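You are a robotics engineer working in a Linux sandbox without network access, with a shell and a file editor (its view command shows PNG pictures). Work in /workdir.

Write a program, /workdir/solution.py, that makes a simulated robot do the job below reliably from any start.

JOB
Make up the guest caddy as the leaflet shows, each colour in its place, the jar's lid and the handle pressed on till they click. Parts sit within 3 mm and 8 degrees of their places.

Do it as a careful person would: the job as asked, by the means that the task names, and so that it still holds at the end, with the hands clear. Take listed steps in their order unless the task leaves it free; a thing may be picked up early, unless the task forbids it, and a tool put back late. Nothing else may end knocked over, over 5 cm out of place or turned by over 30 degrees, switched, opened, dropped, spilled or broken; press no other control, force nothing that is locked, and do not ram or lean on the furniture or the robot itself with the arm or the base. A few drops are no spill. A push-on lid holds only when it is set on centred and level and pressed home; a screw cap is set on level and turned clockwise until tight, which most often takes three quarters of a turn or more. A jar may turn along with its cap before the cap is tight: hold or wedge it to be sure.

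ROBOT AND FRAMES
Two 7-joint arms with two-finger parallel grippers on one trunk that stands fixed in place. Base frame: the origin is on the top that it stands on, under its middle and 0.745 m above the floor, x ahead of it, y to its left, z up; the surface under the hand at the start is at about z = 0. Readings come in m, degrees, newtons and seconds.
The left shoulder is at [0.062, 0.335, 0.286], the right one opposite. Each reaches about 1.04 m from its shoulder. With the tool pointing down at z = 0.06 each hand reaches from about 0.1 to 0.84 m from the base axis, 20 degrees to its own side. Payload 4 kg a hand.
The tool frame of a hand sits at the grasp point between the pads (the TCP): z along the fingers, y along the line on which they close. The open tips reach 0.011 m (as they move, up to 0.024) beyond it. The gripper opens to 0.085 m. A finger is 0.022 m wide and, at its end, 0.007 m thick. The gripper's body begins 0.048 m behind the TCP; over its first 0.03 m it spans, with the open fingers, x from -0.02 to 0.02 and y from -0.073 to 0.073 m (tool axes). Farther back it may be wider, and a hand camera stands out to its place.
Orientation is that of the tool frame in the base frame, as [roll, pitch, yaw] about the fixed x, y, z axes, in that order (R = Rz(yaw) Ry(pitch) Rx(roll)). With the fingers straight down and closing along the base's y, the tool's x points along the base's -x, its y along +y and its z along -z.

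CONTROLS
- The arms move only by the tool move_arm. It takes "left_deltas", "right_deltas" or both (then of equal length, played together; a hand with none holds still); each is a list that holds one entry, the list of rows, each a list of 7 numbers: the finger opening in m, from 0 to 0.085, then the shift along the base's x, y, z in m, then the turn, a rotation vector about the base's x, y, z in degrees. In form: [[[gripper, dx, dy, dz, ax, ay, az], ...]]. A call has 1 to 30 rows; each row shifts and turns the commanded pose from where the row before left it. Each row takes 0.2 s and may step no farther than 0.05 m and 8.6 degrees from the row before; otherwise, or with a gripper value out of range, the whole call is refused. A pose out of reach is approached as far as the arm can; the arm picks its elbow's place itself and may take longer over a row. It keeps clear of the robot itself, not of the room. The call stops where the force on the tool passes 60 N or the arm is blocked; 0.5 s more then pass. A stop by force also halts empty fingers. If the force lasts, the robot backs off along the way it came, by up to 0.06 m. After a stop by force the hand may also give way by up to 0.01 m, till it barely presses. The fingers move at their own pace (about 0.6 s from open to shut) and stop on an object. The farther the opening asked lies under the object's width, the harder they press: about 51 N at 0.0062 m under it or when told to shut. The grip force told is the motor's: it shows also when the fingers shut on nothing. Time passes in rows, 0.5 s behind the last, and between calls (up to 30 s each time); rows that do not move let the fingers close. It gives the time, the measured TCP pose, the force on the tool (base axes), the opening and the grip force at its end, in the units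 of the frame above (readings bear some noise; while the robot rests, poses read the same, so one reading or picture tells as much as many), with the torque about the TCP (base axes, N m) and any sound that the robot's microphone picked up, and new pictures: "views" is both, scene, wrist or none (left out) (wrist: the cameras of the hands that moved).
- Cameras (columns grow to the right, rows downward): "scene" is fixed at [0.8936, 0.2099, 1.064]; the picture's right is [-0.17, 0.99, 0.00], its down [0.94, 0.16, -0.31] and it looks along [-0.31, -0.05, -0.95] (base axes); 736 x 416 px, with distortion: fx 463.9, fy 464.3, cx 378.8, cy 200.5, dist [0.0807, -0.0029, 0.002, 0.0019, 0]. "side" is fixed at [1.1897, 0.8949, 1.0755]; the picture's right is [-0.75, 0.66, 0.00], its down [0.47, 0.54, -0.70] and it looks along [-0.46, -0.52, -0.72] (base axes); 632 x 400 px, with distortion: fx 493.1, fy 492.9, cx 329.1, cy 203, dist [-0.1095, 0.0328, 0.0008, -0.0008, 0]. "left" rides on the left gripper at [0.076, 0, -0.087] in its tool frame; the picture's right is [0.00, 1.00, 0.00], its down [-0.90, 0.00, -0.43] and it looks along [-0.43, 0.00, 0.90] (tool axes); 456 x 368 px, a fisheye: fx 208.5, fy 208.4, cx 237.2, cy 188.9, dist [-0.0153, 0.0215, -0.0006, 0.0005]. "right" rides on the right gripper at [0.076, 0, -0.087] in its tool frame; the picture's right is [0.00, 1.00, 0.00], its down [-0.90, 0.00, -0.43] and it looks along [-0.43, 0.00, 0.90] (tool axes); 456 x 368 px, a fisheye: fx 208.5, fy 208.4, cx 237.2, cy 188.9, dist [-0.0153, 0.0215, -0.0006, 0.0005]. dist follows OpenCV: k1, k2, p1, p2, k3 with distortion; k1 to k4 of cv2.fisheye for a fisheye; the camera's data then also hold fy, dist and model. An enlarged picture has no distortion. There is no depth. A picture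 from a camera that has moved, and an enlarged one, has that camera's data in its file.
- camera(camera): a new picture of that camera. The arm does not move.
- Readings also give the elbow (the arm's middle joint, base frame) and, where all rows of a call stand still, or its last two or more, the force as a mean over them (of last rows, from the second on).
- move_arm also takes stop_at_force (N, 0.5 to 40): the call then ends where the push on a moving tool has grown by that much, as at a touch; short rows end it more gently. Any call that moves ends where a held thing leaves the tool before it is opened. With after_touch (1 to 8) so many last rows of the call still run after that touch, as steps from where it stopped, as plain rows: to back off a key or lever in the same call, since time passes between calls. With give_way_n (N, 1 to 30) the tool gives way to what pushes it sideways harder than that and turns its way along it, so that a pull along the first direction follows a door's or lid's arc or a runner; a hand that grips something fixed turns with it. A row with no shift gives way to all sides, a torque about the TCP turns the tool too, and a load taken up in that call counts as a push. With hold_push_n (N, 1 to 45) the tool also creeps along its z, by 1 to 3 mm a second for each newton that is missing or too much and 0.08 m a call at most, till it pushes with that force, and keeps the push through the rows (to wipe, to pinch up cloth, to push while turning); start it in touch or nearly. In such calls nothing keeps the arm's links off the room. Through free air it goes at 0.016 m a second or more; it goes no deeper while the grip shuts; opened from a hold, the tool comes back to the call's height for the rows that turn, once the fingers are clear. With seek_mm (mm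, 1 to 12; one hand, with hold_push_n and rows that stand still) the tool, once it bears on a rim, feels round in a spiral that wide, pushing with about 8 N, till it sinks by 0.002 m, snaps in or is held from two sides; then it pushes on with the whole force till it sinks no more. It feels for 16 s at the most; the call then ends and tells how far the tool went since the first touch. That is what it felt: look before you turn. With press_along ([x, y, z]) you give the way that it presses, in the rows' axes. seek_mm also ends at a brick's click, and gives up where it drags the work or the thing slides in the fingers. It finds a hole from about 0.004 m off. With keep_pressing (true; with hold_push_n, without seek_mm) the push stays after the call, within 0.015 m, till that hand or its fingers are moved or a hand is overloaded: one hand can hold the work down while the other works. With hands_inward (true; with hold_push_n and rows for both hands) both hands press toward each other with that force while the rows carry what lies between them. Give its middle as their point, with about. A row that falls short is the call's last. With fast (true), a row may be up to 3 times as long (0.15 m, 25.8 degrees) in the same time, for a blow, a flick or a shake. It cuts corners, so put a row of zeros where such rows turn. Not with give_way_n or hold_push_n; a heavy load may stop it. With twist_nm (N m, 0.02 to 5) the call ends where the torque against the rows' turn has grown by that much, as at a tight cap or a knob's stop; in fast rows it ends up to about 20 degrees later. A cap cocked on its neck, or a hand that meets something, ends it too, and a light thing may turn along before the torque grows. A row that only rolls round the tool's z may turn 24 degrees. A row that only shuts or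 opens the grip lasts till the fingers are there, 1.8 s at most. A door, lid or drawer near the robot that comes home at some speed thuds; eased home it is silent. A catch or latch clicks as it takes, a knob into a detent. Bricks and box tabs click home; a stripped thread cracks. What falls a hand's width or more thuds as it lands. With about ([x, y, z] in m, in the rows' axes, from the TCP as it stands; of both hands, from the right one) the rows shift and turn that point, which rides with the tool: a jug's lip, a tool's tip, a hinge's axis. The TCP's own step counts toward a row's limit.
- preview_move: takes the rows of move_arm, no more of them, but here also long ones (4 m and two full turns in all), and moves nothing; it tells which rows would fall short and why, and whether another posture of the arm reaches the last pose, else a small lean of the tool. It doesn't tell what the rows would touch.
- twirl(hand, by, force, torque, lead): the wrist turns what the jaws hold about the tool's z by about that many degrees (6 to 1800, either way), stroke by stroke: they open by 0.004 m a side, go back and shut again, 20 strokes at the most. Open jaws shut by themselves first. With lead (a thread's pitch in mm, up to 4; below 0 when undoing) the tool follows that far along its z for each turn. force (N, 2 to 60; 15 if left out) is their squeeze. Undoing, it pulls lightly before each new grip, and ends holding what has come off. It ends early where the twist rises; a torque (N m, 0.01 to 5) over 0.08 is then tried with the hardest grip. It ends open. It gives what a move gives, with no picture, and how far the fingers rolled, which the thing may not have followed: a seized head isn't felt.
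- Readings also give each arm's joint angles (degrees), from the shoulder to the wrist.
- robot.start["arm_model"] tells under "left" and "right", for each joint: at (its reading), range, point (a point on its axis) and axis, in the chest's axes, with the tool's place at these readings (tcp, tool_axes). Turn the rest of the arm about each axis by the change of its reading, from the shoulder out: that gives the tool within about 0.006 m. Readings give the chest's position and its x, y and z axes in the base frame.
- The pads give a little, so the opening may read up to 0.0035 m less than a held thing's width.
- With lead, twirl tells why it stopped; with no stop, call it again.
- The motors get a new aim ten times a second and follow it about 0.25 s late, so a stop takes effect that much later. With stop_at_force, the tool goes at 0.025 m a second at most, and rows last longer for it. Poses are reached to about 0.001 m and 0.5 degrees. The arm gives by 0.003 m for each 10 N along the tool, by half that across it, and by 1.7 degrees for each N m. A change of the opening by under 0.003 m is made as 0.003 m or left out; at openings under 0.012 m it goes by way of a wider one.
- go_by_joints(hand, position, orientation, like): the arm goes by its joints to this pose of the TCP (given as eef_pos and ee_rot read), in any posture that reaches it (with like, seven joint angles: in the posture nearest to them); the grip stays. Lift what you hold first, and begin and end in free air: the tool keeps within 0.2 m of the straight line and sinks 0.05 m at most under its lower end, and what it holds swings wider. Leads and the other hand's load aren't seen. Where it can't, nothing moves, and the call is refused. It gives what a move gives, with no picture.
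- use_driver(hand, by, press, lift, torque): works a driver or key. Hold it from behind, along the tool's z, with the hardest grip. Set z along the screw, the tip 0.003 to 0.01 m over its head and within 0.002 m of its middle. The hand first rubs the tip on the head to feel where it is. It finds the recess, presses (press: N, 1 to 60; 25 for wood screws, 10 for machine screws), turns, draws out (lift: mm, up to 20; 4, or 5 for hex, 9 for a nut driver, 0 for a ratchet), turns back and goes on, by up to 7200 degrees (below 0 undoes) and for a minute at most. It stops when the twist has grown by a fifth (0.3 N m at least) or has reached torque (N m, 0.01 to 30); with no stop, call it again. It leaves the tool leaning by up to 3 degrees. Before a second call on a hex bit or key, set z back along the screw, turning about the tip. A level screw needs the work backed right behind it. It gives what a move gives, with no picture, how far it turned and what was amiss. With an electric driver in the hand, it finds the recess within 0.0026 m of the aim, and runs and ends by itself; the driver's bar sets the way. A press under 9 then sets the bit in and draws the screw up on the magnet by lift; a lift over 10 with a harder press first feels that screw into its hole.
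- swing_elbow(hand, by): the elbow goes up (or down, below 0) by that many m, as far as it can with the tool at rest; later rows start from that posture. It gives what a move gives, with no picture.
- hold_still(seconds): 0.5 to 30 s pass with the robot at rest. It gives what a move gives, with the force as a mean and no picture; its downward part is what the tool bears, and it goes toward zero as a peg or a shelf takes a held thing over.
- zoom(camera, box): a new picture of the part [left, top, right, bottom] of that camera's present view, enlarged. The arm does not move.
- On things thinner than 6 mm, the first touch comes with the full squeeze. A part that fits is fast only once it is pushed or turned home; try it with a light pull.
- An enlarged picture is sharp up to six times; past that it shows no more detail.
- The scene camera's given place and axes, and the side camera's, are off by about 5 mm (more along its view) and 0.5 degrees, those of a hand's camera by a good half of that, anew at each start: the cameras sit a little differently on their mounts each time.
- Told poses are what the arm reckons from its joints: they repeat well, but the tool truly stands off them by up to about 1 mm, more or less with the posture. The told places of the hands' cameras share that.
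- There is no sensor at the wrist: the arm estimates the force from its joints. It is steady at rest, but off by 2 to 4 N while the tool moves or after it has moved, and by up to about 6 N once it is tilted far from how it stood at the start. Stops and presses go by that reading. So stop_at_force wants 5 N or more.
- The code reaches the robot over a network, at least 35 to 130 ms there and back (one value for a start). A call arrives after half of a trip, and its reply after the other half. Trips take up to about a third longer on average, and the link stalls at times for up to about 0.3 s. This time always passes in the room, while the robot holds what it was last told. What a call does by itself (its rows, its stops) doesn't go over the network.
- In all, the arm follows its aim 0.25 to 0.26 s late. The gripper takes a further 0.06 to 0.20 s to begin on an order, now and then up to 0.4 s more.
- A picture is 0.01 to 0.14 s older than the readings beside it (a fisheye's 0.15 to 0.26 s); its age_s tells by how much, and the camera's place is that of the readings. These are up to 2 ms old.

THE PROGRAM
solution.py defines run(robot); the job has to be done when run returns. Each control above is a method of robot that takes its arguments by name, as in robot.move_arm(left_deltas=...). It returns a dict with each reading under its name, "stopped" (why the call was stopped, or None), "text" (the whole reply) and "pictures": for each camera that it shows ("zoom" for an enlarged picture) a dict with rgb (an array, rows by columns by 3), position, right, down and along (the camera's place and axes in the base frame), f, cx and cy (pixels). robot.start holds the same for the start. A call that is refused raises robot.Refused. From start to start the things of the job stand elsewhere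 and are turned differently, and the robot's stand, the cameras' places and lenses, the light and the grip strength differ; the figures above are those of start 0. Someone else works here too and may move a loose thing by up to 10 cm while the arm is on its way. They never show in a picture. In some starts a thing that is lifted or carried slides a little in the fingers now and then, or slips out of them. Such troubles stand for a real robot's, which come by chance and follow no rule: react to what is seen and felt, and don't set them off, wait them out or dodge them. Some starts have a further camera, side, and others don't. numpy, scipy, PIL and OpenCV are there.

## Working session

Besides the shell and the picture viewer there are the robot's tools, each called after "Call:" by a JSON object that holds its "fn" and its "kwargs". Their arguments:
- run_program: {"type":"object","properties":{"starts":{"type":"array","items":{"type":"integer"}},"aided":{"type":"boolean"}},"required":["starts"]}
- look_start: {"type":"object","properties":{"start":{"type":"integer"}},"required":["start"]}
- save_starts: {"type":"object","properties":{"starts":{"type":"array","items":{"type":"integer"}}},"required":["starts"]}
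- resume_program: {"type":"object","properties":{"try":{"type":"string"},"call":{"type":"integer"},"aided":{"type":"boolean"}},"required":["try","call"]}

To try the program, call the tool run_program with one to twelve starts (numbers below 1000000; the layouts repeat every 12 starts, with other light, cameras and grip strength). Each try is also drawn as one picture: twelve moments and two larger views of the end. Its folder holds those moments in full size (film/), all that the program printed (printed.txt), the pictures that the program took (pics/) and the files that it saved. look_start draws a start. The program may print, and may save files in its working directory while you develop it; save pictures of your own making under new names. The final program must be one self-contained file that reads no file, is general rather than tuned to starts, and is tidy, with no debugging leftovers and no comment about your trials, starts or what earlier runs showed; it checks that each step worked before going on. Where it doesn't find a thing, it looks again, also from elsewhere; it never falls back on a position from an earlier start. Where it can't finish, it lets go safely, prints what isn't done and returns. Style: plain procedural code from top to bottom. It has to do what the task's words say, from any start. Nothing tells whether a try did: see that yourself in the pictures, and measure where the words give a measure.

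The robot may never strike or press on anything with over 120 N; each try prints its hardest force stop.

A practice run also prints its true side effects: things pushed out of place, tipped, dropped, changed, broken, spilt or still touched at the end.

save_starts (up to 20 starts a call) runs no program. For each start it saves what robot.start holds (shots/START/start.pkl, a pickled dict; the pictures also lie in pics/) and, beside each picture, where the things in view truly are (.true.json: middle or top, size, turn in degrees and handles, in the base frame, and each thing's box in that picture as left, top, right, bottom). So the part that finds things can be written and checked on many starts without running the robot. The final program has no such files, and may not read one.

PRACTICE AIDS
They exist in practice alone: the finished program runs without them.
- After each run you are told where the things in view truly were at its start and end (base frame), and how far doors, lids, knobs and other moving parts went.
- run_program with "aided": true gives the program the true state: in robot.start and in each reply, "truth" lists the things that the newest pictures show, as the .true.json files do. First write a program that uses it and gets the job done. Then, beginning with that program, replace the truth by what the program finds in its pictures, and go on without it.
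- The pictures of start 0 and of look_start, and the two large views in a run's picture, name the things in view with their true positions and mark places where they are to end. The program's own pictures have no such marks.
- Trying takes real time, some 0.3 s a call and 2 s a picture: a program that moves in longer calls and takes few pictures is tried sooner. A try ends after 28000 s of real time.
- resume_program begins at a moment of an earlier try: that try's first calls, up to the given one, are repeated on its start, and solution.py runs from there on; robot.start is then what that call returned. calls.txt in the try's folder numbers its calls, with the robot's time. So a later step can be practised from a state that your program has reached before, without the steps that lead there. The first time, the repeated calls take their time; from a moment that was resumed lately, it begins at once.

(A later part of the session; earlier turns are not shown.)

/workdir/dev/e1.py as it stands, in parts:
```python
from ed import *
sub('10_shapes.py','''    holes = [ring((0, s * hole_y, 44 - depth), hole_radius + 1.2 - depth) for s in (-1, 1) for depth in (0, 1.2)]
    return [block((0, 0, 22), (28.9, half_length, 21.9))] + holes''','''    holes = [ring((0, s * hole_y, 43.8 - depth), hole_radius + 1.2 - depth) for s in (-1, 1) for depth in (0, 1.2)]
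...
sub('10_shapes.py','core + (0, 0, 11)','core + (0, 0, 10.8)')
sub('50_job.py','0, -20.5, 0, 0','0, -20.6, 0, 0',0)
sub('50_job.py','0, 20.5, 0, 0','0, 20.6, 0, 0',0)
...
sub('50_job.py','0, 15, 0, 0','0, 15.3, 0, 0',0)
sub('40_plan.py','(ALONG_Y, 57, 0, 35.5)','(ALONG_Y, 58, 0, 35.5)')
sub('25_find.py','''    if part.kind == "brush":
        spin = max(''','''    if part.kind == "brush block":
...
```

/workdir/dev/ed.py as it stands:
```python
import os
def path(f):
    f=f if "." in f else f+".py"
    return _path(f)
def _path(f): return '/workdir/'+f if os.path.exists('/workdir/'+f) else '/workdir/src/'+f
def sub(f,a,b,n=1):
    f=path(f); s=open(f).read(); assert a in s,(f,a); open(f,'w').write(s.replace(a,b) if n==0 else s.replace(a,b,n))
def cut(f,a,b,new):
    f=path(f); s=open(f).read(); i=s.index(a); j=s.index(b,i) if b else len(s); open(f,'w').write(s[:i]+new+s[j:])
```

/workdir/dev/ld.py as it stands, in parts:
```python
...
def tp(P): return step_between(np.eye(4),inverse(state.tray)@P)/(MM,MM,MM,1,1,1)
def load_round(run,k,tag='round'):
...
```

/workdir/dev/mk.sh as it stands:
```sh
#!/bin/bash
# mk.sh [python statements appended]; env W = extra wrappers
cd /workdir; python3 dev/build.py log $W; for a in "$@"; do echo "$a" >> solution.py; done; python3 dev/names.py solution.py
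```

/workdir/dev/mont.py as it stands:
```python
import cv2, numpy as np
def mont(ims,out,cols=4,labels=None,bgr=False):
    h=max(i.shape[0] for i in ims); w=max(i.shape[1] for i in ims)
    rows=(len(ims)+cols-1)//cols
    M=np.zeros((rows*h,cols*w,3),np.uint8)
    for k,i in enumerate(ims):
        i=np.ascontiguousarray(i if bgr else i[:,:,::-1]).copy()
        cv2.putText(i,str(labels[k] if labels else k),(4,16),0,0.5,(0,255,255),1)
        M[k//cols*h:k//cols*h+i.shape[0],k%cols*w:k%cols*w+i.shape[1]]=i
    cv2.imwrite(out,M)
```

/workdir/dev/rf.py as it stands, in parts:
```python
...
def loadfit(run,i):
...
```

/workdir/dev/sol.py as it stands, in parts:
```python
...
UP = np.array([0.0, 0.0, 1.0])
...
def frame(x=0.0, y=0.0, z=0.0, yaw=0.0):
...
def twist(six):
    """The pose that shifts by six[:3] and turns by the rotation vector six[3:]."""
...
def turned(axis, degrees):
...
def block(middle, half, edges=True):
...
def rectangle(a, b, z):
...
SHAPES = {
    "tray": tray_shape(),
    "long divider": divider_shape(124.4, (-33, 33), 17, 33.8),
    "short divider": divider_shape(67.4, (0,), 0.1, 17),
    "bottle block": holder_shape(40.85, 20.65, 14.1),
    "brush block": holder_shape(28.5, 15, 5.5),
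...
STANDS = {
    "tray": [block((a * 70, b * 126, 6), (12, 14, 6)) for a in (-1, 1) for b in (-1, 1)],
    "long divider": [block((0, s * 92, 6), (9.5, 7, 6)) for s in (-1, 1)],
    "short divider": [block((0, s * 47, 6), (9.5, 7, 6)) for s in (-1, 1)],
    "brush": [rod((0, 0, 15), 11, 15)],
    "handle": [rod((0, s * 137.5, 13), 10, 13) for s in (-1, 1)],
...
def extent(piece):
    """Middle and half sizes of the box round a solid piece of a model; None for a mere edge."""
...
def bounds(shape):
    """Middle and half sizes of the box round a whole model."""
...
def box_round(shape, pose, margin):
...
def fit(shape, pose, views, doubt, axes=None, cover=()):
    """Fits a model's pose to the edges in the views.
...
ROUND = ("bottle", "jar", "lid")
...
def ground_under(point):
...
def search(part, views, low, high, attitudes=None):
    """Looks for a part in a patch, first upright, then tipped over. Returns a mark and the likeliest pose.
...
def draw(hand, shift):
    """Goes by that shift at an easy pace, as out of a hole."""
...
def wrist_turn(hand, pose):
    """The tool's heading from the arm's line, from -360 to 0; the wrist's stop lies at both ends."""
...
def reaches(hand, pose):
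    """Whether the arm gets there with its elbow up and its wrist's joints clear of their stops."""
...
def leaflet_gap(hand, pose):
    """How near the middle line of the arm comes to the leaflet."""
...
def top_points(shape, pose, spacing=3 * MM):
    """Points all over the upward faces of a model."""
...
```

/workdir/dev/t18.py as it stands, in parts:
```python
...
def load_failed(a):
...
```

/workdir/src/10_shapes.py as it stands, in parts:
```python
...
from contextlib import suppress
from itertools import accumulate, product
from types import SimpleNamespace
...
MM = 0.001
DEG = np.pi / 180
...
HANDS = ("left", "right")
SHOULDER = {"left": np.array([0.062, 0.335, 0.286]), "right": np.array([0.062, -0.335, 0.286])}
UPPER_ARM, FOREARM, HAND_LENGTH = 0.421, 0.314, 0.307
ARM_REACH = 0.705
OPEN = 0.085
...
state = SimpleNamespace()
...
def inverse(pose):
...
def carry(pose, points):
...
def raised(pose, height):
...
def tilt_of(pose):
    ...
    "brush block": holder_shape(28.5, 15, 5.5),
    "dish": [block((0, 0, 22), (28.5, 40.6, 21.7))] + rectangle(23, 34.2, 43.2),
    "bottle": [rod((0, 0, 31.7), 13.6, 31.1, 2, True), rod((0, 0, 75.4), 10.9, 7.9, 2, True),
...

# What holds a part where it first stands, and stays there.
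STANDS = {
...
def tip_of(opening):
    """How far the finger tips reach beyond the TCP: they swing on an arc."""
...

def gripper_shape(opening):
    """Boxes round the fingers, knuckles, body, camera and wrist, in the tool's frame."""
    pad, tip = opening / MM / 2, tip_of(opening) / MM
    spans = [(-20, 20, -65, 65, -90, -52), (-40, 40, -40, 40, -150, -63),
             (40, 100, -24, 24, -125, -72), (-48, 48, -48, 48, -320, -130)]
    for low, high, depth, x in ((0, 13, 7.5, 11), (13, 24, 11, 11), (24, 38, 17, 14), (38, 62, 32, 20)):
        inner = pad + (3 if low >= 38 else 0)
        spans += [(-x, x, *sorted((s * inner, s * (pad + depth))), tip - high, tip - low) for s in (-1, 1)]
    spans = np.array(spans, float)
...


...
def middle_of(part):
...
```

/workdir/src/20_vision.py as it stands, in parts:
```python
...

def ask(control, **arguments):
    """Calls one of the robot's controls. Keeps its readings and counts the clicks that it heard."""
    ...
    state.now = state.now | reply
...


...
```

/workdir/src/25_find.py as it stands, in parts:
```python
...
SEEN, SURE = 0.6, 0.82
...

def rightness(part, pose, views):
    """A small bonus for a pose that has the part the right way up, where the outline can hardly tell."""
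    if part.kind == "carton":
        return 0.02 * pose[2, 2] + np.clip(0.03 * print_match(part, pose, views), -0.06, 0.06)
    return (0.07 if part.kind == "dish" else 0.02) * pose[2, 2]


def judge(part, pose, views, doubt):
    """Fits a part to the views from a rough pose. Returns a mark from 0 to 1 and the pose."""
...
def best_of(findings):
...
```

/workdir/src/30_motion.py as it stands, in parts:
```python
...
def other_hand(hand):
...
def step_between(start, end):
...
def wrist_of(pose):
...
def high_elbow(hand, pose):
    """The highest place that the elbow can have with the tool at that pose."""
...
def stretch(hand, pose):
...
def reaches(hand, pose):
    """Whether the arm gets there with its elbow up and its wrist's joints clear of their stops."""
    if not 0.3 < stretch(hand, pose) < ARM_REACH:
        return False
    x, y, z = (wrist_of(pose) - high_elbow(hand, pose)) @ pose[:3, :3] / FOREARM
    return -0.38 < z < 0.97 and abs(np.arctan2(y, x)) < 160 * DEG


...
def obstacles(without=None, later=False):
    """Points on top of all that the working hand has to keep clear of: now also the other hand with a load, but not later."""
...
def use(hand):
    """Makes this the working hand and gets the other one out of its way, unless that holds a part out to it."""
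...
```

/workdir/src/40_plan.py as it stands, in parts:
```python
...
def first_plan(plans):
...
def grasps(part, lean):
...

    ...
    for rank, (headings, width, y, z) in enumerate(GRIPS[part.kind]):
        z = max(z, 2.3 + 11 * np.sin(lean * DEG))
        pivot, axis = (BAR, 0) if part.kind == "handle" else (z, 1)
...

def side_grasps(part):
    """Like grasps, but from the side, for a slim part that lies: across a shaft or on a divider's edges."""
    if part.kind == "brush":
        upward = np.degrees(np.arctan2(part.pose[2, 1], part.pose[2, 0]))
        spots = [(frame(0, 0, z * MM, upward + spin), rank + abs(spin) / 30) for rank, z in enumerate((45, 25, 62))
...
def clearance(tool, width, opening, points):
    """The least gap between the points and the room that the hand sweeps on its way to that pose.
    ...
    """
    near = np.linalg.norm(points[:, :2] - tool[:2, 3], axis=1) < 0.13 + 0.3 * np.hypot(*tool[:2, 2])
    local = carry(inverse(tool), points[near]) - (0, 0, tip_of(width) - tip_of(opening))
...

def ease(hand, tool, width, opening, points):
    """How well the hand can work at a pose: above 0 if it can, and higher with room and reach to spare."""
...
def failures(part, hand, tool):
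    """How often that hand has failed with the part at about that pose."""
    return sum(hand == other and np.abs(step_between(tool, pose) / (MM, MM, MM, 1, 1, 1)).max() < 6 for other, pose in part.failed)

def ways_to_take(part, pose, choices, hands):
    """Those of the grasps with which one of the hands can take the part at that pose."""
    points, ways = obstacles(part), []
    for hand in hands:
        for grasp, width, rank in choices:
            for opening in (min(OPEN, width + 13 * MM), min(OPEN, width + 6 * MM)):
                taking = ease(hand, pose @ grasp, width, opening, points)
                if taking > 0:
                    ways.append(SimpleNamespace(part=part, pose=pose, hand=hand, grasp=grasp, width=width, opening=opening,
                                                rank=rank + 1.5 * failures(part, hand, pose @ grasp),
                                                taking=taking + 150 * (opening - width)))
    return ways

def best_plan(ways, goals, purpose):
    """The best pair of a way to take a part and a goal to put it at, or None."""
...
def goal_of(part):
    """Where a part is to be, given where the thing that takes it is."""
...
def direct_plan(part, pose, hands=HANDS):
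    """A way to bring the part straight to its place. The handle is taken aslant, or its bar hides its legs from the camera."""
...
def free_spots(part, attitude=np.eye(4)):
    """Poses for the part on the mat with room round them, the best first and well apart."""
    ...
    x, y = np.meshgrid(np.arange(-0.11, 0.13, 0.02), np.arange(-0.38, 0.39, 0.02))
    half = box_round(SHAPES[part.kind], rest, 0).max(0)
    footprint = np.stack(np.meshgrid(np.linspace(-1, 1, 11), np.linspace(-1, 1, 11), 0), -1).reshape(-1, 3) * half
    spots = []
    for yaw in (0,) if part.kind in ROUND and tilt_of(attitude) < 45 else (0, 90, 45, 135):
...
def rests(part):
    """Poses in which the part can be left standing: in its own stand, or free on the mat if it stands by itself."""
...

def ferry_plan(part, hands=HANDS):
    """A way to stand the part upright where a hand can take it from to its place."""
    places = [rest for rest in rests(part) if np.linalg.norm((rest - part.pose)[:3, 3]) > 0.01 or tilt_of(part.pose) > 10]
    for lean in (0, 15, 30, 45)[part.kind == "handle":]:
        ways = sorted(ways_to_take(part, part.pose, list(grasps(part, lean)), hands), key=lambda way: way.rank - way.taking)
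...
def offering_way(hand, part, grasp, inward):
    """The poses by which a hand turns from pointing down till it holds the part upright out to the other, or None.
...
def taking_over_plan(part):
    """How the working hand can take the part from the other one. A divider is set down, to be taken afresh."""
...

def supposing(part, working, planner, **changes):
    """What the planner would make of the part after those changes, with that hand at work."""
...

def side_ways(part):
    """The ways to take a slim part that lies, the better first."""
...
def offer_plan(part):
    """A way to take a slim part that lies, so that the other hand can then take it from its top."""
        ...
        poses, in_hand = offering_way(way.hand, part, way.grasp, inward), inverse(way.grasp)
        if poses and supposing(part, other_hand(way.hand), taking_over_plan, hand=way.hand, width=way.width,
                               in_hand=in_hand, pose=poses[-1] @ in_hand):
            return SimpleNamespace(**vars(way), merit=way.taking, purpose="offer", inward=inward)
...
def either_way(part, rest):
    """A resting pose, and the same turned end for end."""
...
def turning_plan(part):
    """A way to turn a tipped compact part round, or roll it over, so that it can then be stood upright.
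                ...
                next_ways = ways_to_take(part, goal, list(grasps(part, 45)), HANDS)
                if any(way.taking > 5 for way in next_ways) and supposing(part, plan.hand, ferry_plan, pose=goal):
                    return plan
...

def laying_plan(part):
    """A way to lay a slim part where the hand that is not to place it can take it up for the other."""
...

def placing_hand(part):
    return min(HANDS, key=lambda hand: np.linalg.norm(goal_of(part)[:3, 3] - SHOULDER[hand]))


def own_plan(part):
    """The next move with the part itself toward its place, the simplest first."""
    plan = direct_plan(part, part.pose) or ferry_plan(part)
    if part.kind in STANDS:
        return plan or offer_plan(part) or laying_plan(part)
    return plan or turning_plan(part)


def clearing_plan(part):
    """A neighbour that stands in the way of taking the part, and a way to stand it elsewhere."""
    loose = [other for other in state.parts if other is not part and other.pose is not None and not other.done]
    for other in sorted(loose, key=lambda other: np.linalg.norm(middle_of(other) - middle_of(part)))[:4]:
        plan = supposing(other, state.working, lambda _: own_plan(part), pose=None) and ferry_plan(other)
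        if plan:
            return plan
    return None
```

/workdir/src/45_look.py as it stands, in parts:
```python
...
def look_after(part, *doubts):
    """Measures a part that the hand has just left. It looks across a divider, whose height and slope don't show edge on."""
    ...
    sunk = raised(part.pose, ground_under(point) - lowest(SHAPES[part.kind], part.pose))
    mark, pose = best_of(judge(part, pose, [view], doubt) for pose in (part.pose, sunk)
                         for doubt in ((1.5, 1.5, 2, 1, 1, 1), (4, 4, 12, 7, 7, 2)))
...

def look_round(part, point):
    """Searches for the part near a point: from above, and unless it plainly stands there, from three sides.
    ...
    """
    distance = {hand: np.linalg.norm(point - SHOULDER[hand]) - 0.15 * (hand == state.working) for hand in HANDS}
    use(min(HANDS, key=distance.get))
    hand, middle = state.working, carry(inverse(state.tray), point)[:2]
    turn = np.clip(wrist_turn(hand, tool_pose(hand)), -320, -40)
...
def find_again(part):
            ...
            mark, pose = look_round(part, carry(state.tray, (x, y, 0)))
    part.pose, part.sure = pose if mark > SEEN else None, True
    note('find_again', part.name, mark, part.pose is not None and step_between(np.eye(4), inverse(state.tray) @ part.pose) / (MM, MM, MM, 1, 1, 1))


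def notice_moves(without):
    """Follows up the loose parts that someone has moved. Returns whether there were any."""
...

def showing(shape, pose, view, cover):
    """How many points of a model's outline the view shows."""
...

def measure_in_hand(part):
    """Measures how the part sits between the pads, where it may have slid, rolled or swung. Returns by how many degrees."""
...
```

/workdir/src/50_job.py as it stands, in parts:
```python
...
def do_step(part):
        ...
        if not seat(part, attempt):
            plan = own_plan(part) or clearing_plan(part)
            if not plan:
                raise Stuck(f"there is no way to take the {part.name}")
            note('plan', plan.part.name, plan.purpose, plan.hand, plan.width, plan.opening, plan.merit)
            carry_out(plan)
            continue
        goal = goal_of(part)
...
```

```bash
cd /workdir; mkdir -p dev/src_bak7; cp src/* dev/src_bak7/; cd dev; cat > t20.py <<'E'
from rf import *
import re
from mont import mont
me=SimpleNamespace(outline=outline,carry=carry,inverse=inverse,in_sight=in_sight,project=project)
L=[]
for d in sorted(glob.glob('/workdir/runs/028_*')+glob.glob('/workdir/runs/034_start102[34]')):
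    for l in open(d+'/log.txt'):
        m=re.search(r'fit (\d+) (grip|measure_in_hand|look_after) dish ([\d.]+)',l)
        if m: L.append((d.split('/')[-1],int(m[1]),m[2],float(m[3])))
ims=[]
body=block((0,0,22),(28.5,40.6,21.7))
for run,i,who,s in L:
    F=loadfit(run,i); out=[]
    for a,b,z in ((23,34.2,43.6),(22.5,33.7,43.6),(23.5,34.7,43.6),(22,33.2,43.6)):
        sh=[body]+rectangle(a,b,z)
        T,sup=fit(sh,F.T,[F.view],(1.5,1.5,1.5,1,1,1),None,F.cover)
        rim=[block((0,0,22),(28.5,40.6,21.7),False)]+rectangle(a,b,z)
        out.append((round(sup,2),round(fit(rim,T,[F.view],(0,)*6,None,F.cover)[1],2)))
    flip=F.T@frame(z=.022)@turned(1,180)@frame(z=-.022)
    print(run,i,who,s,np.array(out).ravel(),'flip',round(fit([body]+rectangle(23,34.2,43.6),flip,[F.view],(1.5,1.5,1.5,1,1,1),None,F.cover)[1],2))
    if who=='grip' and len(ims)<4: ims.append(dbg.draw(me,F.view,[([body]+rectangle(23,34.2,43.6),F.T)],1,F.cover))
mont(ims,'a.png',4)
E
python3 t20.py
```

```text
028_start29 38 grip 0.97 [0.96 0.99 0.87 0.75 0.83 0.65 0.72 0.14] flip 0.98
028_start29 39 measure_in_hand 1.0 [0.96 0.9  0.95 0.86 0.87 0.65 0.78 0.35] flip 1.0
028_start29 41 look_after 0.94 [0.96 0.97 0.87 0.81 0.84 0.68 0.64 0.15] flip 0.94
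028_start30 45 grip 0.85 [0.82 0.77 0.83 0.81 0.69 0.38 0.81 0.71] flip 0.85
028_start30 46 measure_in_hand 0.93 [0.89 0.81 0.85 0.68 0.83 0.71 0.73 0.43] flip 0.92
028_start30 47 look_after 0.95 [0.84 0.71 0.74 0.4  0.79 0.5  0.85 0.67] flip 0.93
028_start30 48 grip 0.95 [0.95 0.89 0.94 0.92 0.75 0.31 0.77 0.41] flip 0.96
028_start30 49 measure_in_hand 0.97 [0.94 0.85 0.98 0.95 0.81 0.56 0.81 0.45] flip 0.98
028_start30 51 look_after 0.96 [0.94 0.91 0.83 0.68 0.78 0.53 0.73 0.4 ] flip 0.96
028_start32 37 grip 0.97 [0.95 0.99 0.91 0.86 0.77 0.55 0.68 0.17] flip 0.97
028_start32 38 measure_in_hand 0.98 [0.99 0.99 0.95 0.85 0.85 0.7  0.79 0.4 ] flip 0.97
028_start32 40 look_after 0.95 [0.96 0.99 0.9  0.86 0.75 0.42 0.75 0.66] flip 0.94
028_start33 38 grip 0.95 [0.97 1.   0.91 0.91 0.7  0.37 0.72 0.36] flip 0.95
028_start33 39 measure_in_hand 0.97 [0.93 0.86 0.97 0.97 0.82 0.51 0.8  0.49] flip 0.98
028_start33 41 look_after 0.92 [0.94 0.98 0.89 0.93 0.72 0.45 0.69 0.37] flip 0.91
028_start34 39 grip 0.96 [0.94 0.98 0.93 0.9  0.72 0.4  0.8  0.53] flip 0.96
028_start34 40 measure_in_hand 0.99 [0.98 0.95 0.95 0.88 0.74 0.35 0.74 0.35] flip 1.0
028_start34 42 look_after 0.95 [0.98 1.   0.89 0.78 0.77 0.44 0.72 0.38] flip 0.95
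034_start1023 68 grip 0.94 [0.97 1.   0.92 0.97 0.8  0.48 0.73 0.25] flip 0.94
034_start1023 69 grip 0.84 [0.57 0.01 0.58 0.03 0.57 0.01 0.57 0.03] flip 0.84
034_start1023 70 grip 0.86 [0.55 0.01 0.56 0.03 0.54 0.01 0.56 0.03] flip 0.83
034_start1023 71 measure_in_hand 0.88 [0.83 0.69 0.85 0.68 0.85 0.71 0.82 0.64] flip 0.88
034_start1023 72 look_after 0.84 [0.64 0.03 0.64 0.03 0.63 0.01 0.63 0.01] flip 0.85
034_start1023 73 grip 0.93 [0.61 0.01 0.62 0.01 0.62 0.01 0.62 0.01] flip 0.94
034_start1023 74 measure_in_hand 0.91 [0.6  0.03 0.62 0.03 0.59 0.02 0.61 0.04] flip 0.91
034_start1023 76 look_after 0.92 [0.55 0.01 0.54 0.01 0.53 0.01 0.54 0.01] flip 0.91
034_start1024 55 grip 0.86 [0.78 0.74 0.85 0.84 0.72 0.93 0.73 0.48] flip 0.86
034_start1024 56 grip 0.87 [0.8  0.69 0.86 0.85 0.72 0.97 0.75 0.58] flip 0.88
034_start1024 57 measure_in_hand 0.97 [0.77 0.77 0.83 0.61 0.83 0.64 0.85 0.64] flip 0.96
034_start1024 59 look_after 0.93 [0.61 0.61 0.86 0.84 0.83 0.98 0.74 0.51] flip 0.98
```

View /workdir/dev/a.png

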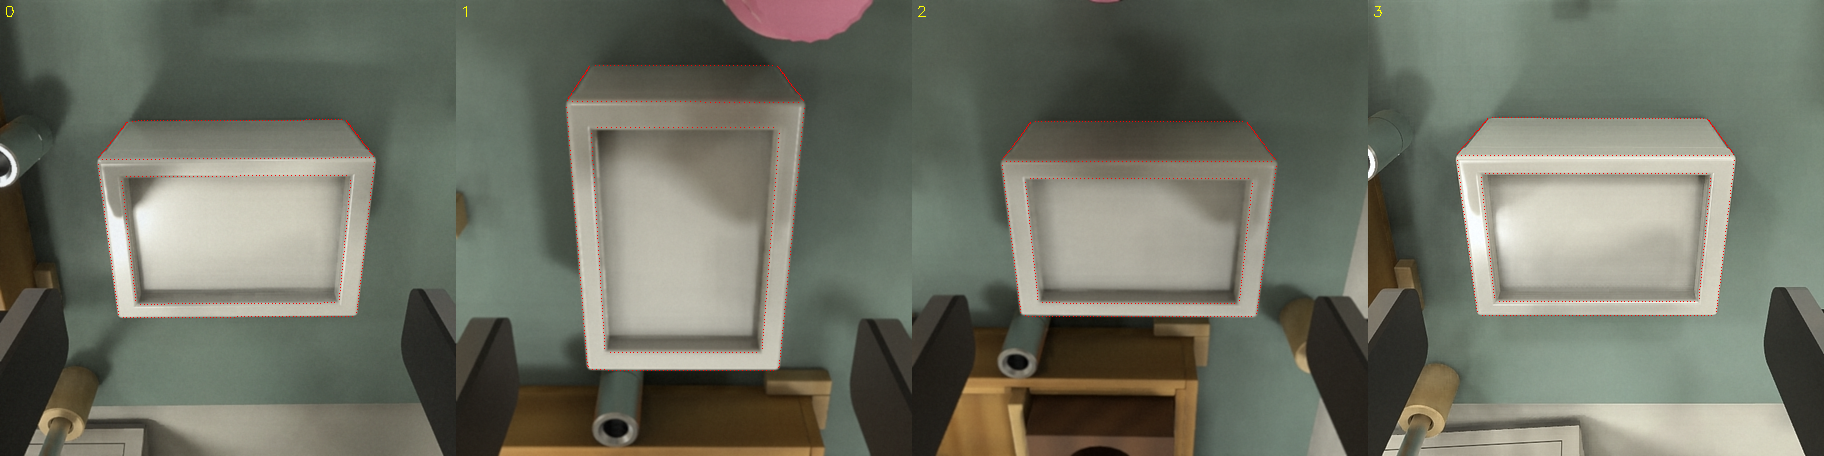

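```bash
cd /workdir/dev; python3 - <<'E'
from ed import *
sub('10_shapes.py','''    "dish": [block((0, 0, 22), (28.5, 40.6, 21.7))] + rectangle(23, 34.2, 43.2),''','''    "dish": [block((0, 0, 22), (28.5, 40.6, 21.7))],''')
sub('10_shapes.py','''# What holds a part where it first stands''','''RECESS = [block((0, 0, 22), (28.5, 40.6, 21.7), False)] + rectangle(23, 34.2, 43.6)

# What holds a part where it first stands''')
sub('25_find.py','''def rightness(part, pose, views):''','''def recess_match(pose, views, cover):
    """Above 0 if the views show the dish's recess where that pose has it, below 0 if they show a plain face there."""
    eyes = carry(frame(z=-0.044) @ inverse(pose), [view.pose[:3, 3] for view in views])
    facing = [view for view, eye in zip(views, eyes) if eye[2] > 0.2 * np.linalg.norm(eye) and showing(RECESS, pose, view, cover) > 20]
    return fit(RECESS, pose, facing, (1, 1, 1, 0, 0, 0), cover=cover)[1] - 0.3 if facing else 0.0


def rightness(part, pose, views):''')
sub('25_find.py','''    return (0.07 if part.kind == "dish" else 0.02) * pose[2, 2]''','''    return 0.02 * pose[2, 2]''')
sub('25_find.py','''    if part.kind == "brush":
        spin = max(''','''    if part.kind == "dish":
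        pose = max((pose, pose @ frame(z=0.044) @ turned(1, 180)), key=lambda side: recess_match(side, views, cover))
    if part.kind == "brush":
        spin = max(''')
s=open('../src/45_look.py').read()
i=s.index('def showing('); j=s.index('def measure_in_hand')
blk=s[i:j]; open('../src/45_look.py','w').write(s[:i]+s[j:])
sub('20_vision.py','def ask(control',blk+'def ask(control')
# B
sub('45_look.py','''    mark, pose = best_of(judge(part, pose, [view], doubt) for pose in (part.pose, sunk)''','''    mark, pose = best_of(judge(part, pose, [view], doubt) for pose in (part.pose, sunk, raised(sunk, 0.016))''')
sub('45_look.py','''    distance = {hand: np.linalg.norm(point - SHOULDER[hand]) - 0.15 * (hand == state.working) for hand in HANDS}
    use(min(HANDS, key=distance.get))
''','''    use(nearer_hand(point))
''')
sub('45_look.py','''def look_round(part, point):''','''def nearer_hand(point):
    return min(HANDS, key=lambda hand: np.linalg.norm(point - SHOULDER[hand]) - 0.15 * (hand == state.working))


def look_round(part, point):''')
sub('45_look.py','''    part.pose, part.sure = pose if mark > SEEN else None, True
''','''    part.pose, part.sure = pose if mark > SEEN else None, True
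    if mark > SEEN and "divider" in part.kind and tilt_of(pose) < 30:
        use(nearer_hand(middle_of(part)))
        look_after(part)
''')
# C
sub('40_plan.py','''        z = max(z, 2.3 + 11 * np.sin(lean * DEG))''','''        z = max(z, (z if part.kind == "bottle" and width < 27 else 2.3) + 11 * np.sin(lean * DEG))''')
sub('40_plan.py','''    return sum(hand == other and np.abs(step_between(tool, pose) / (MM, MM, MM, 1, 1, 1)).max() < 6 for other, pose in part.failed)''',
'''    return sum(hand == other and np.linalg.norm((tool - pose)[:3, 3]) < 0.008 and abs(tool[:3, 1] @ pose[:3, 1]) > 0.94
               and tool[:3, 2] @ pose[:3, 2] > 0.98 for other, pose in part.failed)''')
sub('40_plan.py','''    """Those of the grasps with which one of the hands can take the part at that pose."""
    points, ways = obstacles(part), []
    for hand in hands:
        for grasp, width, rank in choices:
            for opening in (min(OPEN, width + 13 * MM), min(OPEN, width + 6 * MM)):
                taking = ease(hand, pose @ grasp, width, opening, points)
                if taking > 0:
                    ways.append(SimpleNamespace(part=part, pose=pose, hand=hand, grasp=grasp, width=width, opening=opening,
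                                                rank=rank + 1.5 * failures(part, hand, pose @ grasp),
                                                taking=taking + 150 * (opening - width)))
''','''    """Those of the grasps with which one of the hands can take the part at that pose, but for those that failed twice."""
    points, ways = obstacles(part), []
    for hand, (grasp, width, rank) in product(hands, choices):
        failed = failures(part, hand, pose @ grasp)
        for opening in sorted({min(OPEN, width + 13 * MM), min(OPEN, width + 6 * MM)}, reverse=True):
            taking = ease(hand, pose @ grasp, width, opening, points)
            if taking > 0 and failed < 2:
                ways.append(SimpleNamespace(part=part, pose=pose, hand=hand, grasp=grasp, width=width, opening=opening,
                                            rank=rank + 1.5 * failed, taking=taking + 150 * (opening - width)))
''')
sub('50_job.py','''            plan = own_plan(part) or clearing_plan(part)
            if not plan:
''','''            plan = own_plan(part) or clearing_plan(part)
            if not plan and part.failed:
                part.failed, part.sure = [], False
                continue
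            if not plan:
''')
# D
sub('30_motion.py','''    """Whether the arm gets there with its elbow up and its wrist's joints clear of their stops."""
    if not 0.3 < stretch(hand, pose) < ARM_REACH:
        return False
    x, y, z = (wrist_of(pose) - high_elbow(hand, pose)) @ pose[:3, :3] / FOREARM
    return -0.38 < z < 0.97 and abs(np.arctan2(y, x)) < 160 * DEG''','''    """Whether the arm gets there with its elbow up, clear of the robot, and its wrist's joints clear of their stops."""
    if not 0.3 < stretch(hand, pose) < ARM_REACH or stretch(other_hand(hand), pose) < 0.25:
        return False
    elbow = high_elbow(hand, pose)
    x, y, z = (wrist_of(pose) - elbow) @ pose[:3, :3] / FOREARM
    return np.hypot(*elbow[:2]) > 0.16 and -0.38 < z < 0.97 and abs(np.arctan2(y, x)) < 160 * DEG''')
E
cd ..; dev/mk.sh; cd dev; cat > t21.py <<'E'
from t18 import *
import cProfile,pstats
part=load_failed(sys.argv[1])
cProfile.run('plan=own_plan(part) or clearing_plan(part)','/tmp/prof')
print(plan and (plan.part.name,plan.purpose,plan.hand,plan.merit))
pstats.Stats('/tmp/prof').sort_stats('cumtime').print_stats(22)
E
timeout 500 python3 t21.py 034_start1024:12 | cut -c1-150 | grep -v "^$"
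```

```text
None
Mon Dec 28 15:25:13 2026    /tmp/prof
         3313299 function calls (3313291 primitive calls) in 35.767 seconds
   Ordered by: cumulative time
   List reduced from 161 to 22 due to restriction <22>
   ncalls  tottime  percall  cumtime  percall filename:lineno(function)
        1    0.000    0.000   35.767   35.767 {built-in method builtins.exec}
        1    0.000    0.000   35.766   35.766 <string>:1(<module>)
        5    0.000    0.000   35.765    7.153 /workdir/dev/sol.py:1557(own_plan)
       35    0.077    0.002   35.541    1.015 /workdir/dev/sol.py:1375(ways_to_take)
       10    0.004    0.000   35.367    3.537 /workdir/dev/sol.py:1495(side_ways)
     7520    0.077    0.000   34.908    0.005 /workdir/dev/sol.py:1354(ease)
     2840    9.813    0.003   31.561    0.011 /workdir/dev/sol.py:1338(clearance)
        1    0.000    0.000   28.499   28.499 /workdir/dev/sol.py:1565(clearing_plan)
        4    0.000    0.000   28.497    7.124 /workdir/dev/sol.py:1484(supposing)
        4    0.000    0.000   28.497    7.124 /workdir/dev/sol.py:1569(<lambda>)
        5    0.000    0.000   17.699    3.540 /workdir/dev/sol.py:1540(laying_plan)
        5    0.000    0.000   17.669    3.534 /workdir/dev/sol.py:1501(offer_plan)
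   151527   16.638    0.000   16.638    0.000 {method 'reduce' of 'numpy.ufunc' objects}
    34104    0.073    0.000   14.718    0.000 {method 'max' of 'numpy.ndarray' objects}
    34080    0.332    0.000    2.019    0.000 /workdir/dev/sol.py:598(ground_under)
     2840    0.844    0.000    1.833    0.001 /workdir/dev/sol.py:1053(leaflet_gap)
    42705    0.125    0.000    1.709    0.000 /workdir/dev/sol.py:58(inverse)
   116839    1.297    0.000    1.377    0.000 /workdir/dev/sol.py:62(carry)
    34080    0.054    0.000    0.903    0.000 {method 'mean' of 'numpy.ndarray' objects}
```

```bash
cd /workdir/dev; python3 - <<'E'
from ed import *
cut('40_plan.py','''    near = np.linalg.norm(points[:, :2] - tool[:2, 3], axis=1)''','''def ease(''','''    tool = tool @ frame(z=tip_of(width) - tip_of(opening))
    local = tool[:3, :3].T @ (points - tool[:3, 3]).T
    x, y, z = local[:, (np.abs(local[0]) < 0.11) & (np.abs(local[1]) < 0.09) & (local[2] < tip_of(opening) + 3 * MM)]
    least = 0.01
    for _, middle, half in gripper_shape(opening):
        aside = np.maximum(np.abs(x - middle[0]) - half[0], np.abs(y - middle[1]) - half[1])
        least = np.maximum(aside, 4 * (z - middle[2] - half[2])).min(initial=least)
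        low = carry(tool, middle)[2] - np.abs(tool[2, :3]) @ half
        if low < 0.03:
            least = min(least, 4 * (low - ground_under(carry(tool, middle))))
    return least


''')
sub('10_shapes.py','def gripper_shape','@cache\ndef gripper_shape')
sub('10_shapes.py','from itertools','from functools import cache\nfrom itertools')
E
cd ..; grep -n -A22 "^def clearance" src/40_plan.py; dev/mk.sh; cd dev; cat > t22.py <<'E'
from t18 import *
for a in sys.argv[1:]:
    part=load_failed(a); t=time.time(); print(a,'placing',placing_hand(part),'at',middle_of(part))
    pts=obstacles(part); from collections import Counter; C=Counter()
    for hand in HANDS:
        for g,w,r in side_grasps(part):
            T=part.pose@g; o=w+.006
            why='tilt' if T[2,2]>-.6 else 'wound' if abs(wrist_turn(hand,T)+180)>160 else 'reach' if not(reaches(hand,T) and reaches(hand,raised(T,.06))) else 'leaflet' if leaflet_gap(hand,T)<.056 else 'clear' if clearance(T,w,o,pts)<.0003 else 'ok'
            C[hand,why]+=1
    print(dict(C))
    for way in side_ways(part)[:8]:
        print('  ',way.hand,round(way.taking,1),round(way.rank,1),way.grasp[:3,3],way.grasp[:3,2],[bool(offering_way(way.hand,part,way.grasp,i)) for i in (90,110,70)])
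    print(round(time.time()-t))
E
timeout 500 python3 t22.py 034_start1024:12 034_start1021:11 029_start1017:1 029_start1010:12
```

```text
96:def clearance(tool, width, opening, points):
97-    """The least gap between the points and the room that the hand sweeps on its way to that pose.
98-
99-    A gap ahead of the hand counts fourfold, as the way in is watched by force.
100-    """
101-    tool = tool @ frame(z=tip_of(width) - tip_of(opening))
102-    local = tool[:3, :3].T @ (points - tool[:3, 3]).T
103-    x, y, z = local[:, (np.abs(local[0]) < 0.11) & (np.abs(local[1]) < 0.09) & (local[2] < tip_of(opening) + 3 * MM)]
104-    least = 0.01
105-    for _, middle, half in gripper_shape(opening):
106-        aside = np.maximum(np.abs(x - middle[0]) - half[0], np.abs(y - middle[1]) - half[1])
107-        least = np.maximum(aside, 4 * (z - middle[2] - half[2])).min(initial=least)
108-        low = carry(tool, middle)[2] - np.abs(tool[2, :3]) @ half
109-        if low < 0.03:
110-            least = min(least, 4 * (low - ground_under(carry(tool, middle))))
111-    return least
112-
113-
114-def ease(hand, tool, width, opening, points):
115-    """How well the hand can work at a pose: above 0 if it can, and higher with room and reach to spare."""
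116-    wound = abs(wrist_turn(hand, tool) + 180)
117-    if tool[2, 2] > -0.6 or wound > 160 or not (reaches(hand, tool) and reaches(hand, raised(tool, 0.06))):
118-        return -1.0
034_start1024:12 placing left at [0.49 0.47 0.02]
{('left', 'clear'): 142, ('left', 'reach'): 38, ('right', 'reach'): 180}
1
034_start1021:11 placing left at [0.49 0.39 0.04]
{('left', 'clear'): 108, ('left', 'reach'): 43, ('left', 'tilt'): 24, ('left', 'leaflet'): 5, ('right', 'reach'): 156, ('right', 'tilt'): 24}
1
029_start1017:1 placing left at [ 0.62 -0.03  0.02]
{('left', 'tilt'): 24, ('left', 'reach'): 24, ('right', 'tilt'): 24, ('right', 'reach'): 24}
0
029_start1010:12 placing left at [0.46 0.02 0.07]
{('left', 'clear'): 102, ('left', 'ok'): 22, ('left', 'reach'): 54, ('left', 'wound'): 2, ('right', 'clear'): 116, ('right', 'ok'): 26, ('right', 'reach'): 38}
   right 9.9 1.8 [0.   0.02 0.05] [-0.24 -0.87 -0.42] [True, True, True]
   right 9.8 1.8 [0.   0.02 0.05] [-0.24 -0.87 -0.42] [True, True, True]
   right 9.8 1.8 [0.01 0.02 0.06] [-0.26 -0.96  0.  ] [True, True, True]
   right 9.6 1.8 [0.01 0.02 0.06] [-0.26 -0.96  0.  ] [False, True, False]
   right 9.6 2.0 [0.01 0.02 0.05] [-0.46 -0.78 -0.42] [True, True, True]
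   right 9.6 2.0 [0.01 0.02 0.05] [-0.46 -0.78 -0.42] [True, True, True]
   right 9.1 1.5 [0.01 0.01 0.06] [-0.51 -0.86  0.  ] [True, True, True]
   right 9.0 1.5 [0.01 0.01 0.06] [-0.51 -0.86  0.  ] [False, True, False]
2
```

```bash
cd /workdir/dev; python3 - <<'E'
from ed import *
sub('40_plan.py','''def clearance(tool''','''def skin(shape):
    """Points all over the surface of a model's solid pieces."""
    found = []
    for piece in filter(extent, shape):
        middle, half = extent(piece)
        points = np.random.default_rng(0).uniform(-1, 1, (1200, 3))
        size = np.abs(points).max(1)
        if piece[0] in ("rod", "drum"):
            size = np.maximum(size, np.linalg.norm(np.delete(points, piece[4], 1), axis=1))
        found.append(middle + half * points / size[:, None])
    return np.vstack(found)


def rough_grasps(part, lean):
    """Like grasps, but any by which the jaws would meet the part from opposite sides, however it lies."""
    points = carry(part.pose, skin(SHAPES[part.kind]))
    anchors = [carry(part.pose, middle + share * half * (half == half.max()))
               for middle, half in filter(None, map(extent, SHAPES[part.kind])) for share in (0, -0.7, 0.7)]
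    for anchor, yaw, axis, side in product(anchors, range(0, 180, 15), (0, 1) if lean else (0,), {lean, -lean}):
        tips = frame(*anchor, yaw) @ turned(1, 180) @ turned(axis, side)
        x, y, z = carry(inverse(tips), points).T
        for depth in (0.009, 0.003, -0.006, -0.015):
            between = (np.abs(x) < 0.011) & (np.abs(y) < 0.06) & (z < depth)
            if between.sum() < 10:
                break
            low, high = y[between].min(), y[between].max()
            first, second = (np.c_[x, z][between & (np.abs(y - end) < MM)].mean(0) for end in (low, high))
            skew, bite = np.linalg.norm(first - second) / (high - low), depth - max(first[1], second[1])
            tool = tips @ frame(0, (low + high) / 2, depth - tip_of(min(high - low, OPEN)))
            if high - low < 0.075 and skew < 0.45 and bite > 2.5 * MM and clearance(tool, high - low, high - low + 6 * MM, points) > MM:
                rank = 4 * skew + 0.008 / bite + np.linalg.norm(anchor - middle_of(part)) / 0.04
                yield from ((inverse(part.pose) @ tool @ frame(yaw=roll), high - low, rank) for roll in (0, 180))


def clearance(tool''')
# footprint from the real outline
sub('40_plan.py','''    half = box_round(SHAPES[part.kind], rest, 0).max(0)
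    footprint = np.stack(np.meshgrid(np.linspace(-1, 1, 11), np.linspace(-1, 1, 11), 0), -1).reshape(-1, 3) * half
''','''    footprint = top_points(SHAPES[part.kind], rest, 7 * MM)
''')
sub('40_plan.py','''def ferry_plan(part, hands=HANDS):
    """A way to stand the part upright where a hand can take it from to its place."""
    places = [rest for rest in rests(part) if np.linalg.norm((rest - part.pose)[:3, 3]) > 0.01 or tilt_of(part.pose) > 10]
''','''def ferry_plan(part, hands=HANDS, shunned=()):
    """A way to stand the part upright where a hand can take it from to its place, and well away from the shunned points."""
    places = [rest for rest in rests(part) if np.linalg.norm((rest - part.pose)[:3, 3]) > 0.01 or tilt_of(part.pose) > 10]
    places = [rest for rest in places if all(np.linalg.norm(rest[:2, 3] - point[:2]) > 0.13 for point in shunned)]
''')
cut('40_plan.py','def supposing(','def side_ways(','''def supposing(parts, working, planner, **changes):
    """What the planner would come up with after those changes to the parts, with that hand at work."""
    before, worked = [vars(part).copy() for part in parts], state.working
    for part in parts:
        vars(part).update(changes)
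    state.working = working
    plan = planner()
    for part, values in zip(parts, before):
        vars(part).update(values)
    state.working = worked
    return plan


''')
sub('40_plan.py','''supposing(part, other_hand(way.hand), taking_over_plan, hand=way.hand, width=way.width,
                               in_hand=in_hand, pose=poses[-1] @ in_hand)''','''supposing([part], other_hand(way.hand), lambda: taking_over_plan(part), hand=way.hand, width=way.width,
                               in_hand=in_hand, pose=poses[-1] @ in_hand)''')
sub('40_plan.py','supposing(part, plan.hand, ferry_plan, pose=goal)','supposing([part], plan.hand, lambda: ferry_plan(part), pose=goal)')
s=open('../src/40_plan.py').read()
s=s[:s.index('def laying_plan')]+'''def placing_hand(part):
    return min(HANDS, key=lambda hand: np.linalg.norm(goal_of(part)[:3, 3] - SHOULDER[hand]))


def flat_attitude(part):
    """The attitude nearest to its present one in which a tipped part lies still."""
    up, half = part.pose[2, :3], bounds(SHAPES[part.kind])[1]
    if part.kind == "brush" or part.kind in ROUND and abs(up[2]) < 0.7 * (part.kind != "lid"):
        up = up * (1, 1, 0)
    else:
        up = up * (np.arange(3) == np.abs(up / (half ** 2 if part.kind in STANDS else 1)).argmax())
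    along = np.eye(3)[np.argmax(half * (up == 0))]
    return twist(np.r_[0, 0, 0, Rotation.align_vectors([UP, (0, 1, 0)], [up, along], [np.inf, 1])[0].as_rotvec()])


def laying_plan(part, ways):
    """A way to lay the part on free mat: a slim one where the hand that is not to place it can take it up for the other."""
    giver, fallback = other_hand(placing_hand(part)), None
    for way in sorted(ways, key=lambda way: way.rank - way.taking)[:3]:
        for attitude in (flat_attitude(part), turned(1, 180) @ inverse(way.grasp)):
            spots = sorted(free_spots(part, attitude), key=lambda spot_: stretch(giver, frame(*spot_[:2, 3]) @ turned(1, 180)) > 0.66)
            for plan in filter(None, (best_plan([way], either_way(part, spot_), "rest") for spot_ in spots[:12])):
                if part.kind not in STANDS or supposing([part], giver, lambda: offer_plan(part), pose=plan.goal):
                    return plan
                fallback = fallback or plan
    return fallback


def overhung(part):
    """Whether the handle would be in the way of lifting the part."""
    handle = state.parts[-1]
    if handle is part or handle.pose is None:
        return False
    own, over = top_points(SHAPES[part.kind], part.pose), top_points(SHAPES["handle"], handle.pose)
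    return cKDTree(own[:, :2]).query(over[over[:, 2] > own[:, 2].max() + 0.01, :2])[0].min(initial=1) < 0.004


def own_plan(part):
    """The next move with the part itself toward its place, the simplest first."""
    if overhung(part):
        return None
    plan = direct_plan(part, part.pose) or ferry_plan(part)
    if part.kind in STANDS:
        return plan or offer_plan(part) or laying_plan(part, side_ways(part))
    return plan or turning_plan(part)


def salvage_plan(part):
    """A way to get a part that lies awkwardly onto free mat, by any grasp. A carton would not bear that."""
    if overhung(part) or part.kind == "carton":
        return None
    return first_plan(laying_plan(part, ways_to_take(part, part.pose, list(rough_grasps(part, lean)), HANDS)) for lean in (0, 20, 40))


def clearing_plan(part, planner):
    """A way to stand elsewhere one of the neighbours that keep the planner from a plan for the part.

    The handle stands nowhere but on its stands or loosely in its sockets.
    """
    def works_without(absent):
        return supposing(absent, state.working, lambda: planner(part), pose=None)

    points = middle_of(part), goal_of(part)[:3, 3]
    loose = [other for other in state.parts if other is not part and other.pose is not None and not other.done]
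    gaps = [cKDTree(top_points(SHAPES[other.kind], other.pose)[:, :2]).query(np.array(points)[:, :2])[0].min() for other in loose]
    blocking = [loose[k] for k in np.argsort(gaps)[4::-1] if gaps[k] < 0.2]
    if not blocking or not works_without(blocking):
        return None
    for other in blocking.copy():
        rest = [kept for kept in blocking if kept is not other]
        blocking = rest if rest and works_without(rest) else blocking
    return first_plan(ferry_plan(other) or direct_plan(other, other.pose) if other.kind == "handle" else ferry_plan(other, HANDS, points)
                      for other in blocking)


def next_plan(part):
    return own_plan(part) or clearing_plan(part, own_plan) or salvage_plan(part) or clearing_plan(part, salvage_plan)
'''
open('../src/40_plan.py','w').write(s)
sub('50_job.py','plan = own_plan(part) or clearing_plan(part)','plan = next_plan(part)')
sub('/workdir/dev/t18.py','plan=own_plan(part) or clearing_plan(part)','plan=next_plan(part)')
sub('/workdir/dev/t21.py','plan=own_plan(part) or clearing_plan(part)','plan=next_plan(part)')
E
cd ..; dev/mk.sh; cd dev; cat > t23.py <<'E'
from t18 import *
for a in sys.argv[1:]:
    part=load_failed(a); out=[]
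    for n,f in (('own',own_plan),('clear',lambda p:clearing_plan(p,own_plan)),('salv',salvage_plan),('clear2',lambda p:clearing_plan(p,salvage_plan))):
        if n=='clear2' and any('->' in o for o in out): continue
        t=time.time(); plan=f(part)
        out.append(f'{n} {round(time.time()-t)}s'+(f' -> {plan.part.name} {plan.purpose} {plan.hand} w{plan.width/MM:.0f} m{plan.merit:.1f} g{(plan.grasp[:3,3]/MM).round()} to {tp(plan.goal)[:2].round() if plan.purpose!="offer" else ""}' if plan else ''))
        if n=='own' and plan: break
    print(a,part.name,'tilt',round(tilt_of(part.pose)),'|',' | '.join(out),flush=True)
E
(timeout 560 python3 t23.py 034_start1024:12 034_start1021:11 029_start1017:1 034_start1022:11 034_start1022:12 029_start1011:11 034_start1022:16 > /tmp/o1 2>&1 &  timeout 560 python3 t23.py 034_start1020:8 034_start1019:18 034_start1020:18 034_start1025:18 029_start1010:18 029_start1015:18 >/tmp/o2 2>&1; wait); cat /tmp/o1 /tmp/o2
```

```text
034_start1024:12 red toothbrush tilt 90 | own 1s | clear 12s -> jar rest left w56 m15.8 g[ 0.  0. 52.] to [ -30. -220.] | salv 1s -> red toothbrush rest left w14 m11.4 g[  4.  21. 114.] to [  -7. -193.]
034_start1021:11 teal toothbrush tilt 66 | own 1s | clear 3s | salv 1s -> teal toothbrush rest left w26 m9.0 g[ 23.   4. 123.] to [-106. -208.]
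029_start1017:1 left short divider tilt 122 | own 0s | clear 0s | salv 2s -> left short divider rest left w65 m9.8 g[-8.  0. 12.] to [-40. 350.]
034_start1022:11 teal toothbrush tilt 90 | own 0s | clear 1s -> handle place left w18 m15.7 g[ -2.   0. 133.] to [0. 0.] | salv 0s
034_start1022:12 red toothbrush tilt 104 | own 0s | clear 2s -> handle place left w18 m15.7 g[ -2.   0. 133.] to [0. 0.] | salv 0s
029_start1011:11 teal toothbrush tilt 86 | own 0s | clear 1s -> handle place left w18 m15.7 g[ -2.  -0. 133.] to [0. 0.] | salv 0s
034_start1022:16 orange carton tilt 90 | own 1s -> orange carton rest right w55 m14.7 g[ -0. -12.  35.] to [ -65. -220.]
034_start1020:8 yellow bottle tilt 57 | own 2s -> yellow bottle rest left w22 m13.2 g[ -0. -12.  95.] to [ -10. -320.]
034_start1019:18 handle tilt 165 | own 0s | clear 0s | salv 4s -> handle rest left w8 m9.7 g[  -4. -139.    1.] to [  11. -263.]
034_start1020:18 handle tilt 111 | own 6s | clear 6s | salv 20s -> handle rest left w18 m9.9 g[ 12. -44. 121.] to [ 133. -267.]
034_start1025:18 handle tilt 98 | own 0s | clear 0s | salv 9s -> handle rest left w8 m8.2 g[  20. -145.   50.] to [  12. -387.]
029_start1010:18 handle tilt 90 | own 0s | clear 0s | salv 6s | clear2 6s
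029_start1015:18 handle tilt 100 | own 0s | clear 0s | salv 10s -> handle rest left w8 m2.6 g[  20. -130.   87.] to [   8. -386.]Traceback (most recent call last):
  File "<stdin>", line 149, in <module>
  File "/workdir/dev/ed.py", line 7, in sub
    f=path(f); s=open(f).read(); assert a in s,(f,a); open(f,'w').write(s.replace(a,b) if n==0 else s.replace(a,b,n))
                 ~~~~^^^
FileNotFoundError: [Errno 2] No such file or directory: '/workdir/src//workdir/dev/t18.py'
```

```bash
cd /workdir/dev; python3 - <<'E'
from ed import *
sub('40_plan.py','''            skew, bite = np.linalg.norm(first - second) / (high - low), depth - max(first[1], second[1])
''','''            skew = np.linalg.norm(first - second) / (high - low)
            bite = min(min(0.011 - abs(aside), depth - ahead) for aside, ahead in (first, second))
''')
sub('40_plan.py','''rank = 4 * skew + 0.008 / bite + np.linalg.norm(anchor - middle_of(part)) / 0.04''','''rank = 4 * skew + 0.008 / bite + (high - low + np.linalg.norm(anchor - middle_of(part))) / 0.04''')
E
sed -i 's/plan=own_plan(part) or clearing_plan(part)/plan=next_plan(part)/' t18.py t21.py; cd ..; dev/mk.sh; grep -H "dump round .* handle" runs/0{29,34}_*/log.txt; cat dev/t5.py
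```

```text
runs/029_start1010/log.txt:[885] dump round 3 handle
runs/029_start1014/log.txt:[1942] dump round 6 handle
runs/029_start1015/log.txt:[843] dump round 3 handle
runs/029_start1015/log.txt:[1038] dump round 4 handle
runs/034_start1019/log.txt:[1194] dump round 5 handle
runs/034_start1020/log.txt:[2921] dump round 22 handle
runs/034_start1020/log.txt:[2953] dump round 23 handle
runs/034_start1020/log.txt:[2982] dump round 24 handle
runs/034_start1020/log.txt:[3003] dump round 25 handle
runs/034_start1025/log.txt:[1020] dump round 13 handle
from ld import *
from mont import mont
sol.note=lambda *a:None
ims=[]
for a in sys.argv[1:]:
    run,k=a.split(':')
    part,views,rest=load_round(run,int(k)); t=time.time()
    R=mould(part,views,rest[0]); print(a,part.name,'t',round(time.time()-t,1)); F=[]
    c=frame(*bounds(SHAPES[part.kind])[0])
    for r in R:
        m,p=judge(part,r,views,(4,4,5,6,6,6)); F.append((m,p))
        print('  ',tp(r@c).round(),'->',round(m,2),tp(p@c).round(),round(tilt_of(p)),round(colour_match(part,p,views,models_near(p,part)),2))
    for v in views:
        ims.append(cv2.resize(dbg.draw(sol,v,[(SHAPES[part.kind],best_of(F)[1])],2),None,fx=.3,fy=.3,interpolation=cv2.INTER_AREA))
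mont(ims,'a.png',6)
```

```bash
cd /workdir/dev; cat > t24.py <<'E'
from ld import *
from mont import mont
ims=[]
for a in sys.argv[1:]:
    run,k=a.split(':')
    part,views,rest=load_round(run,int(k))
    for v in views: ims.append(np.asarray(v.lens['rgb']))
mont([cv2.resize(i,None,fx=.75,fy=.75,interpolation=cv2.INTER_AREA) for i in ims],'a.png',6)
E
python3 t24.py 029_start1010:3 029_start1015:4 034_start1019:5 034_start1020:22 034_start1025:13 029_start1015:3
```

```text
(no output)
```

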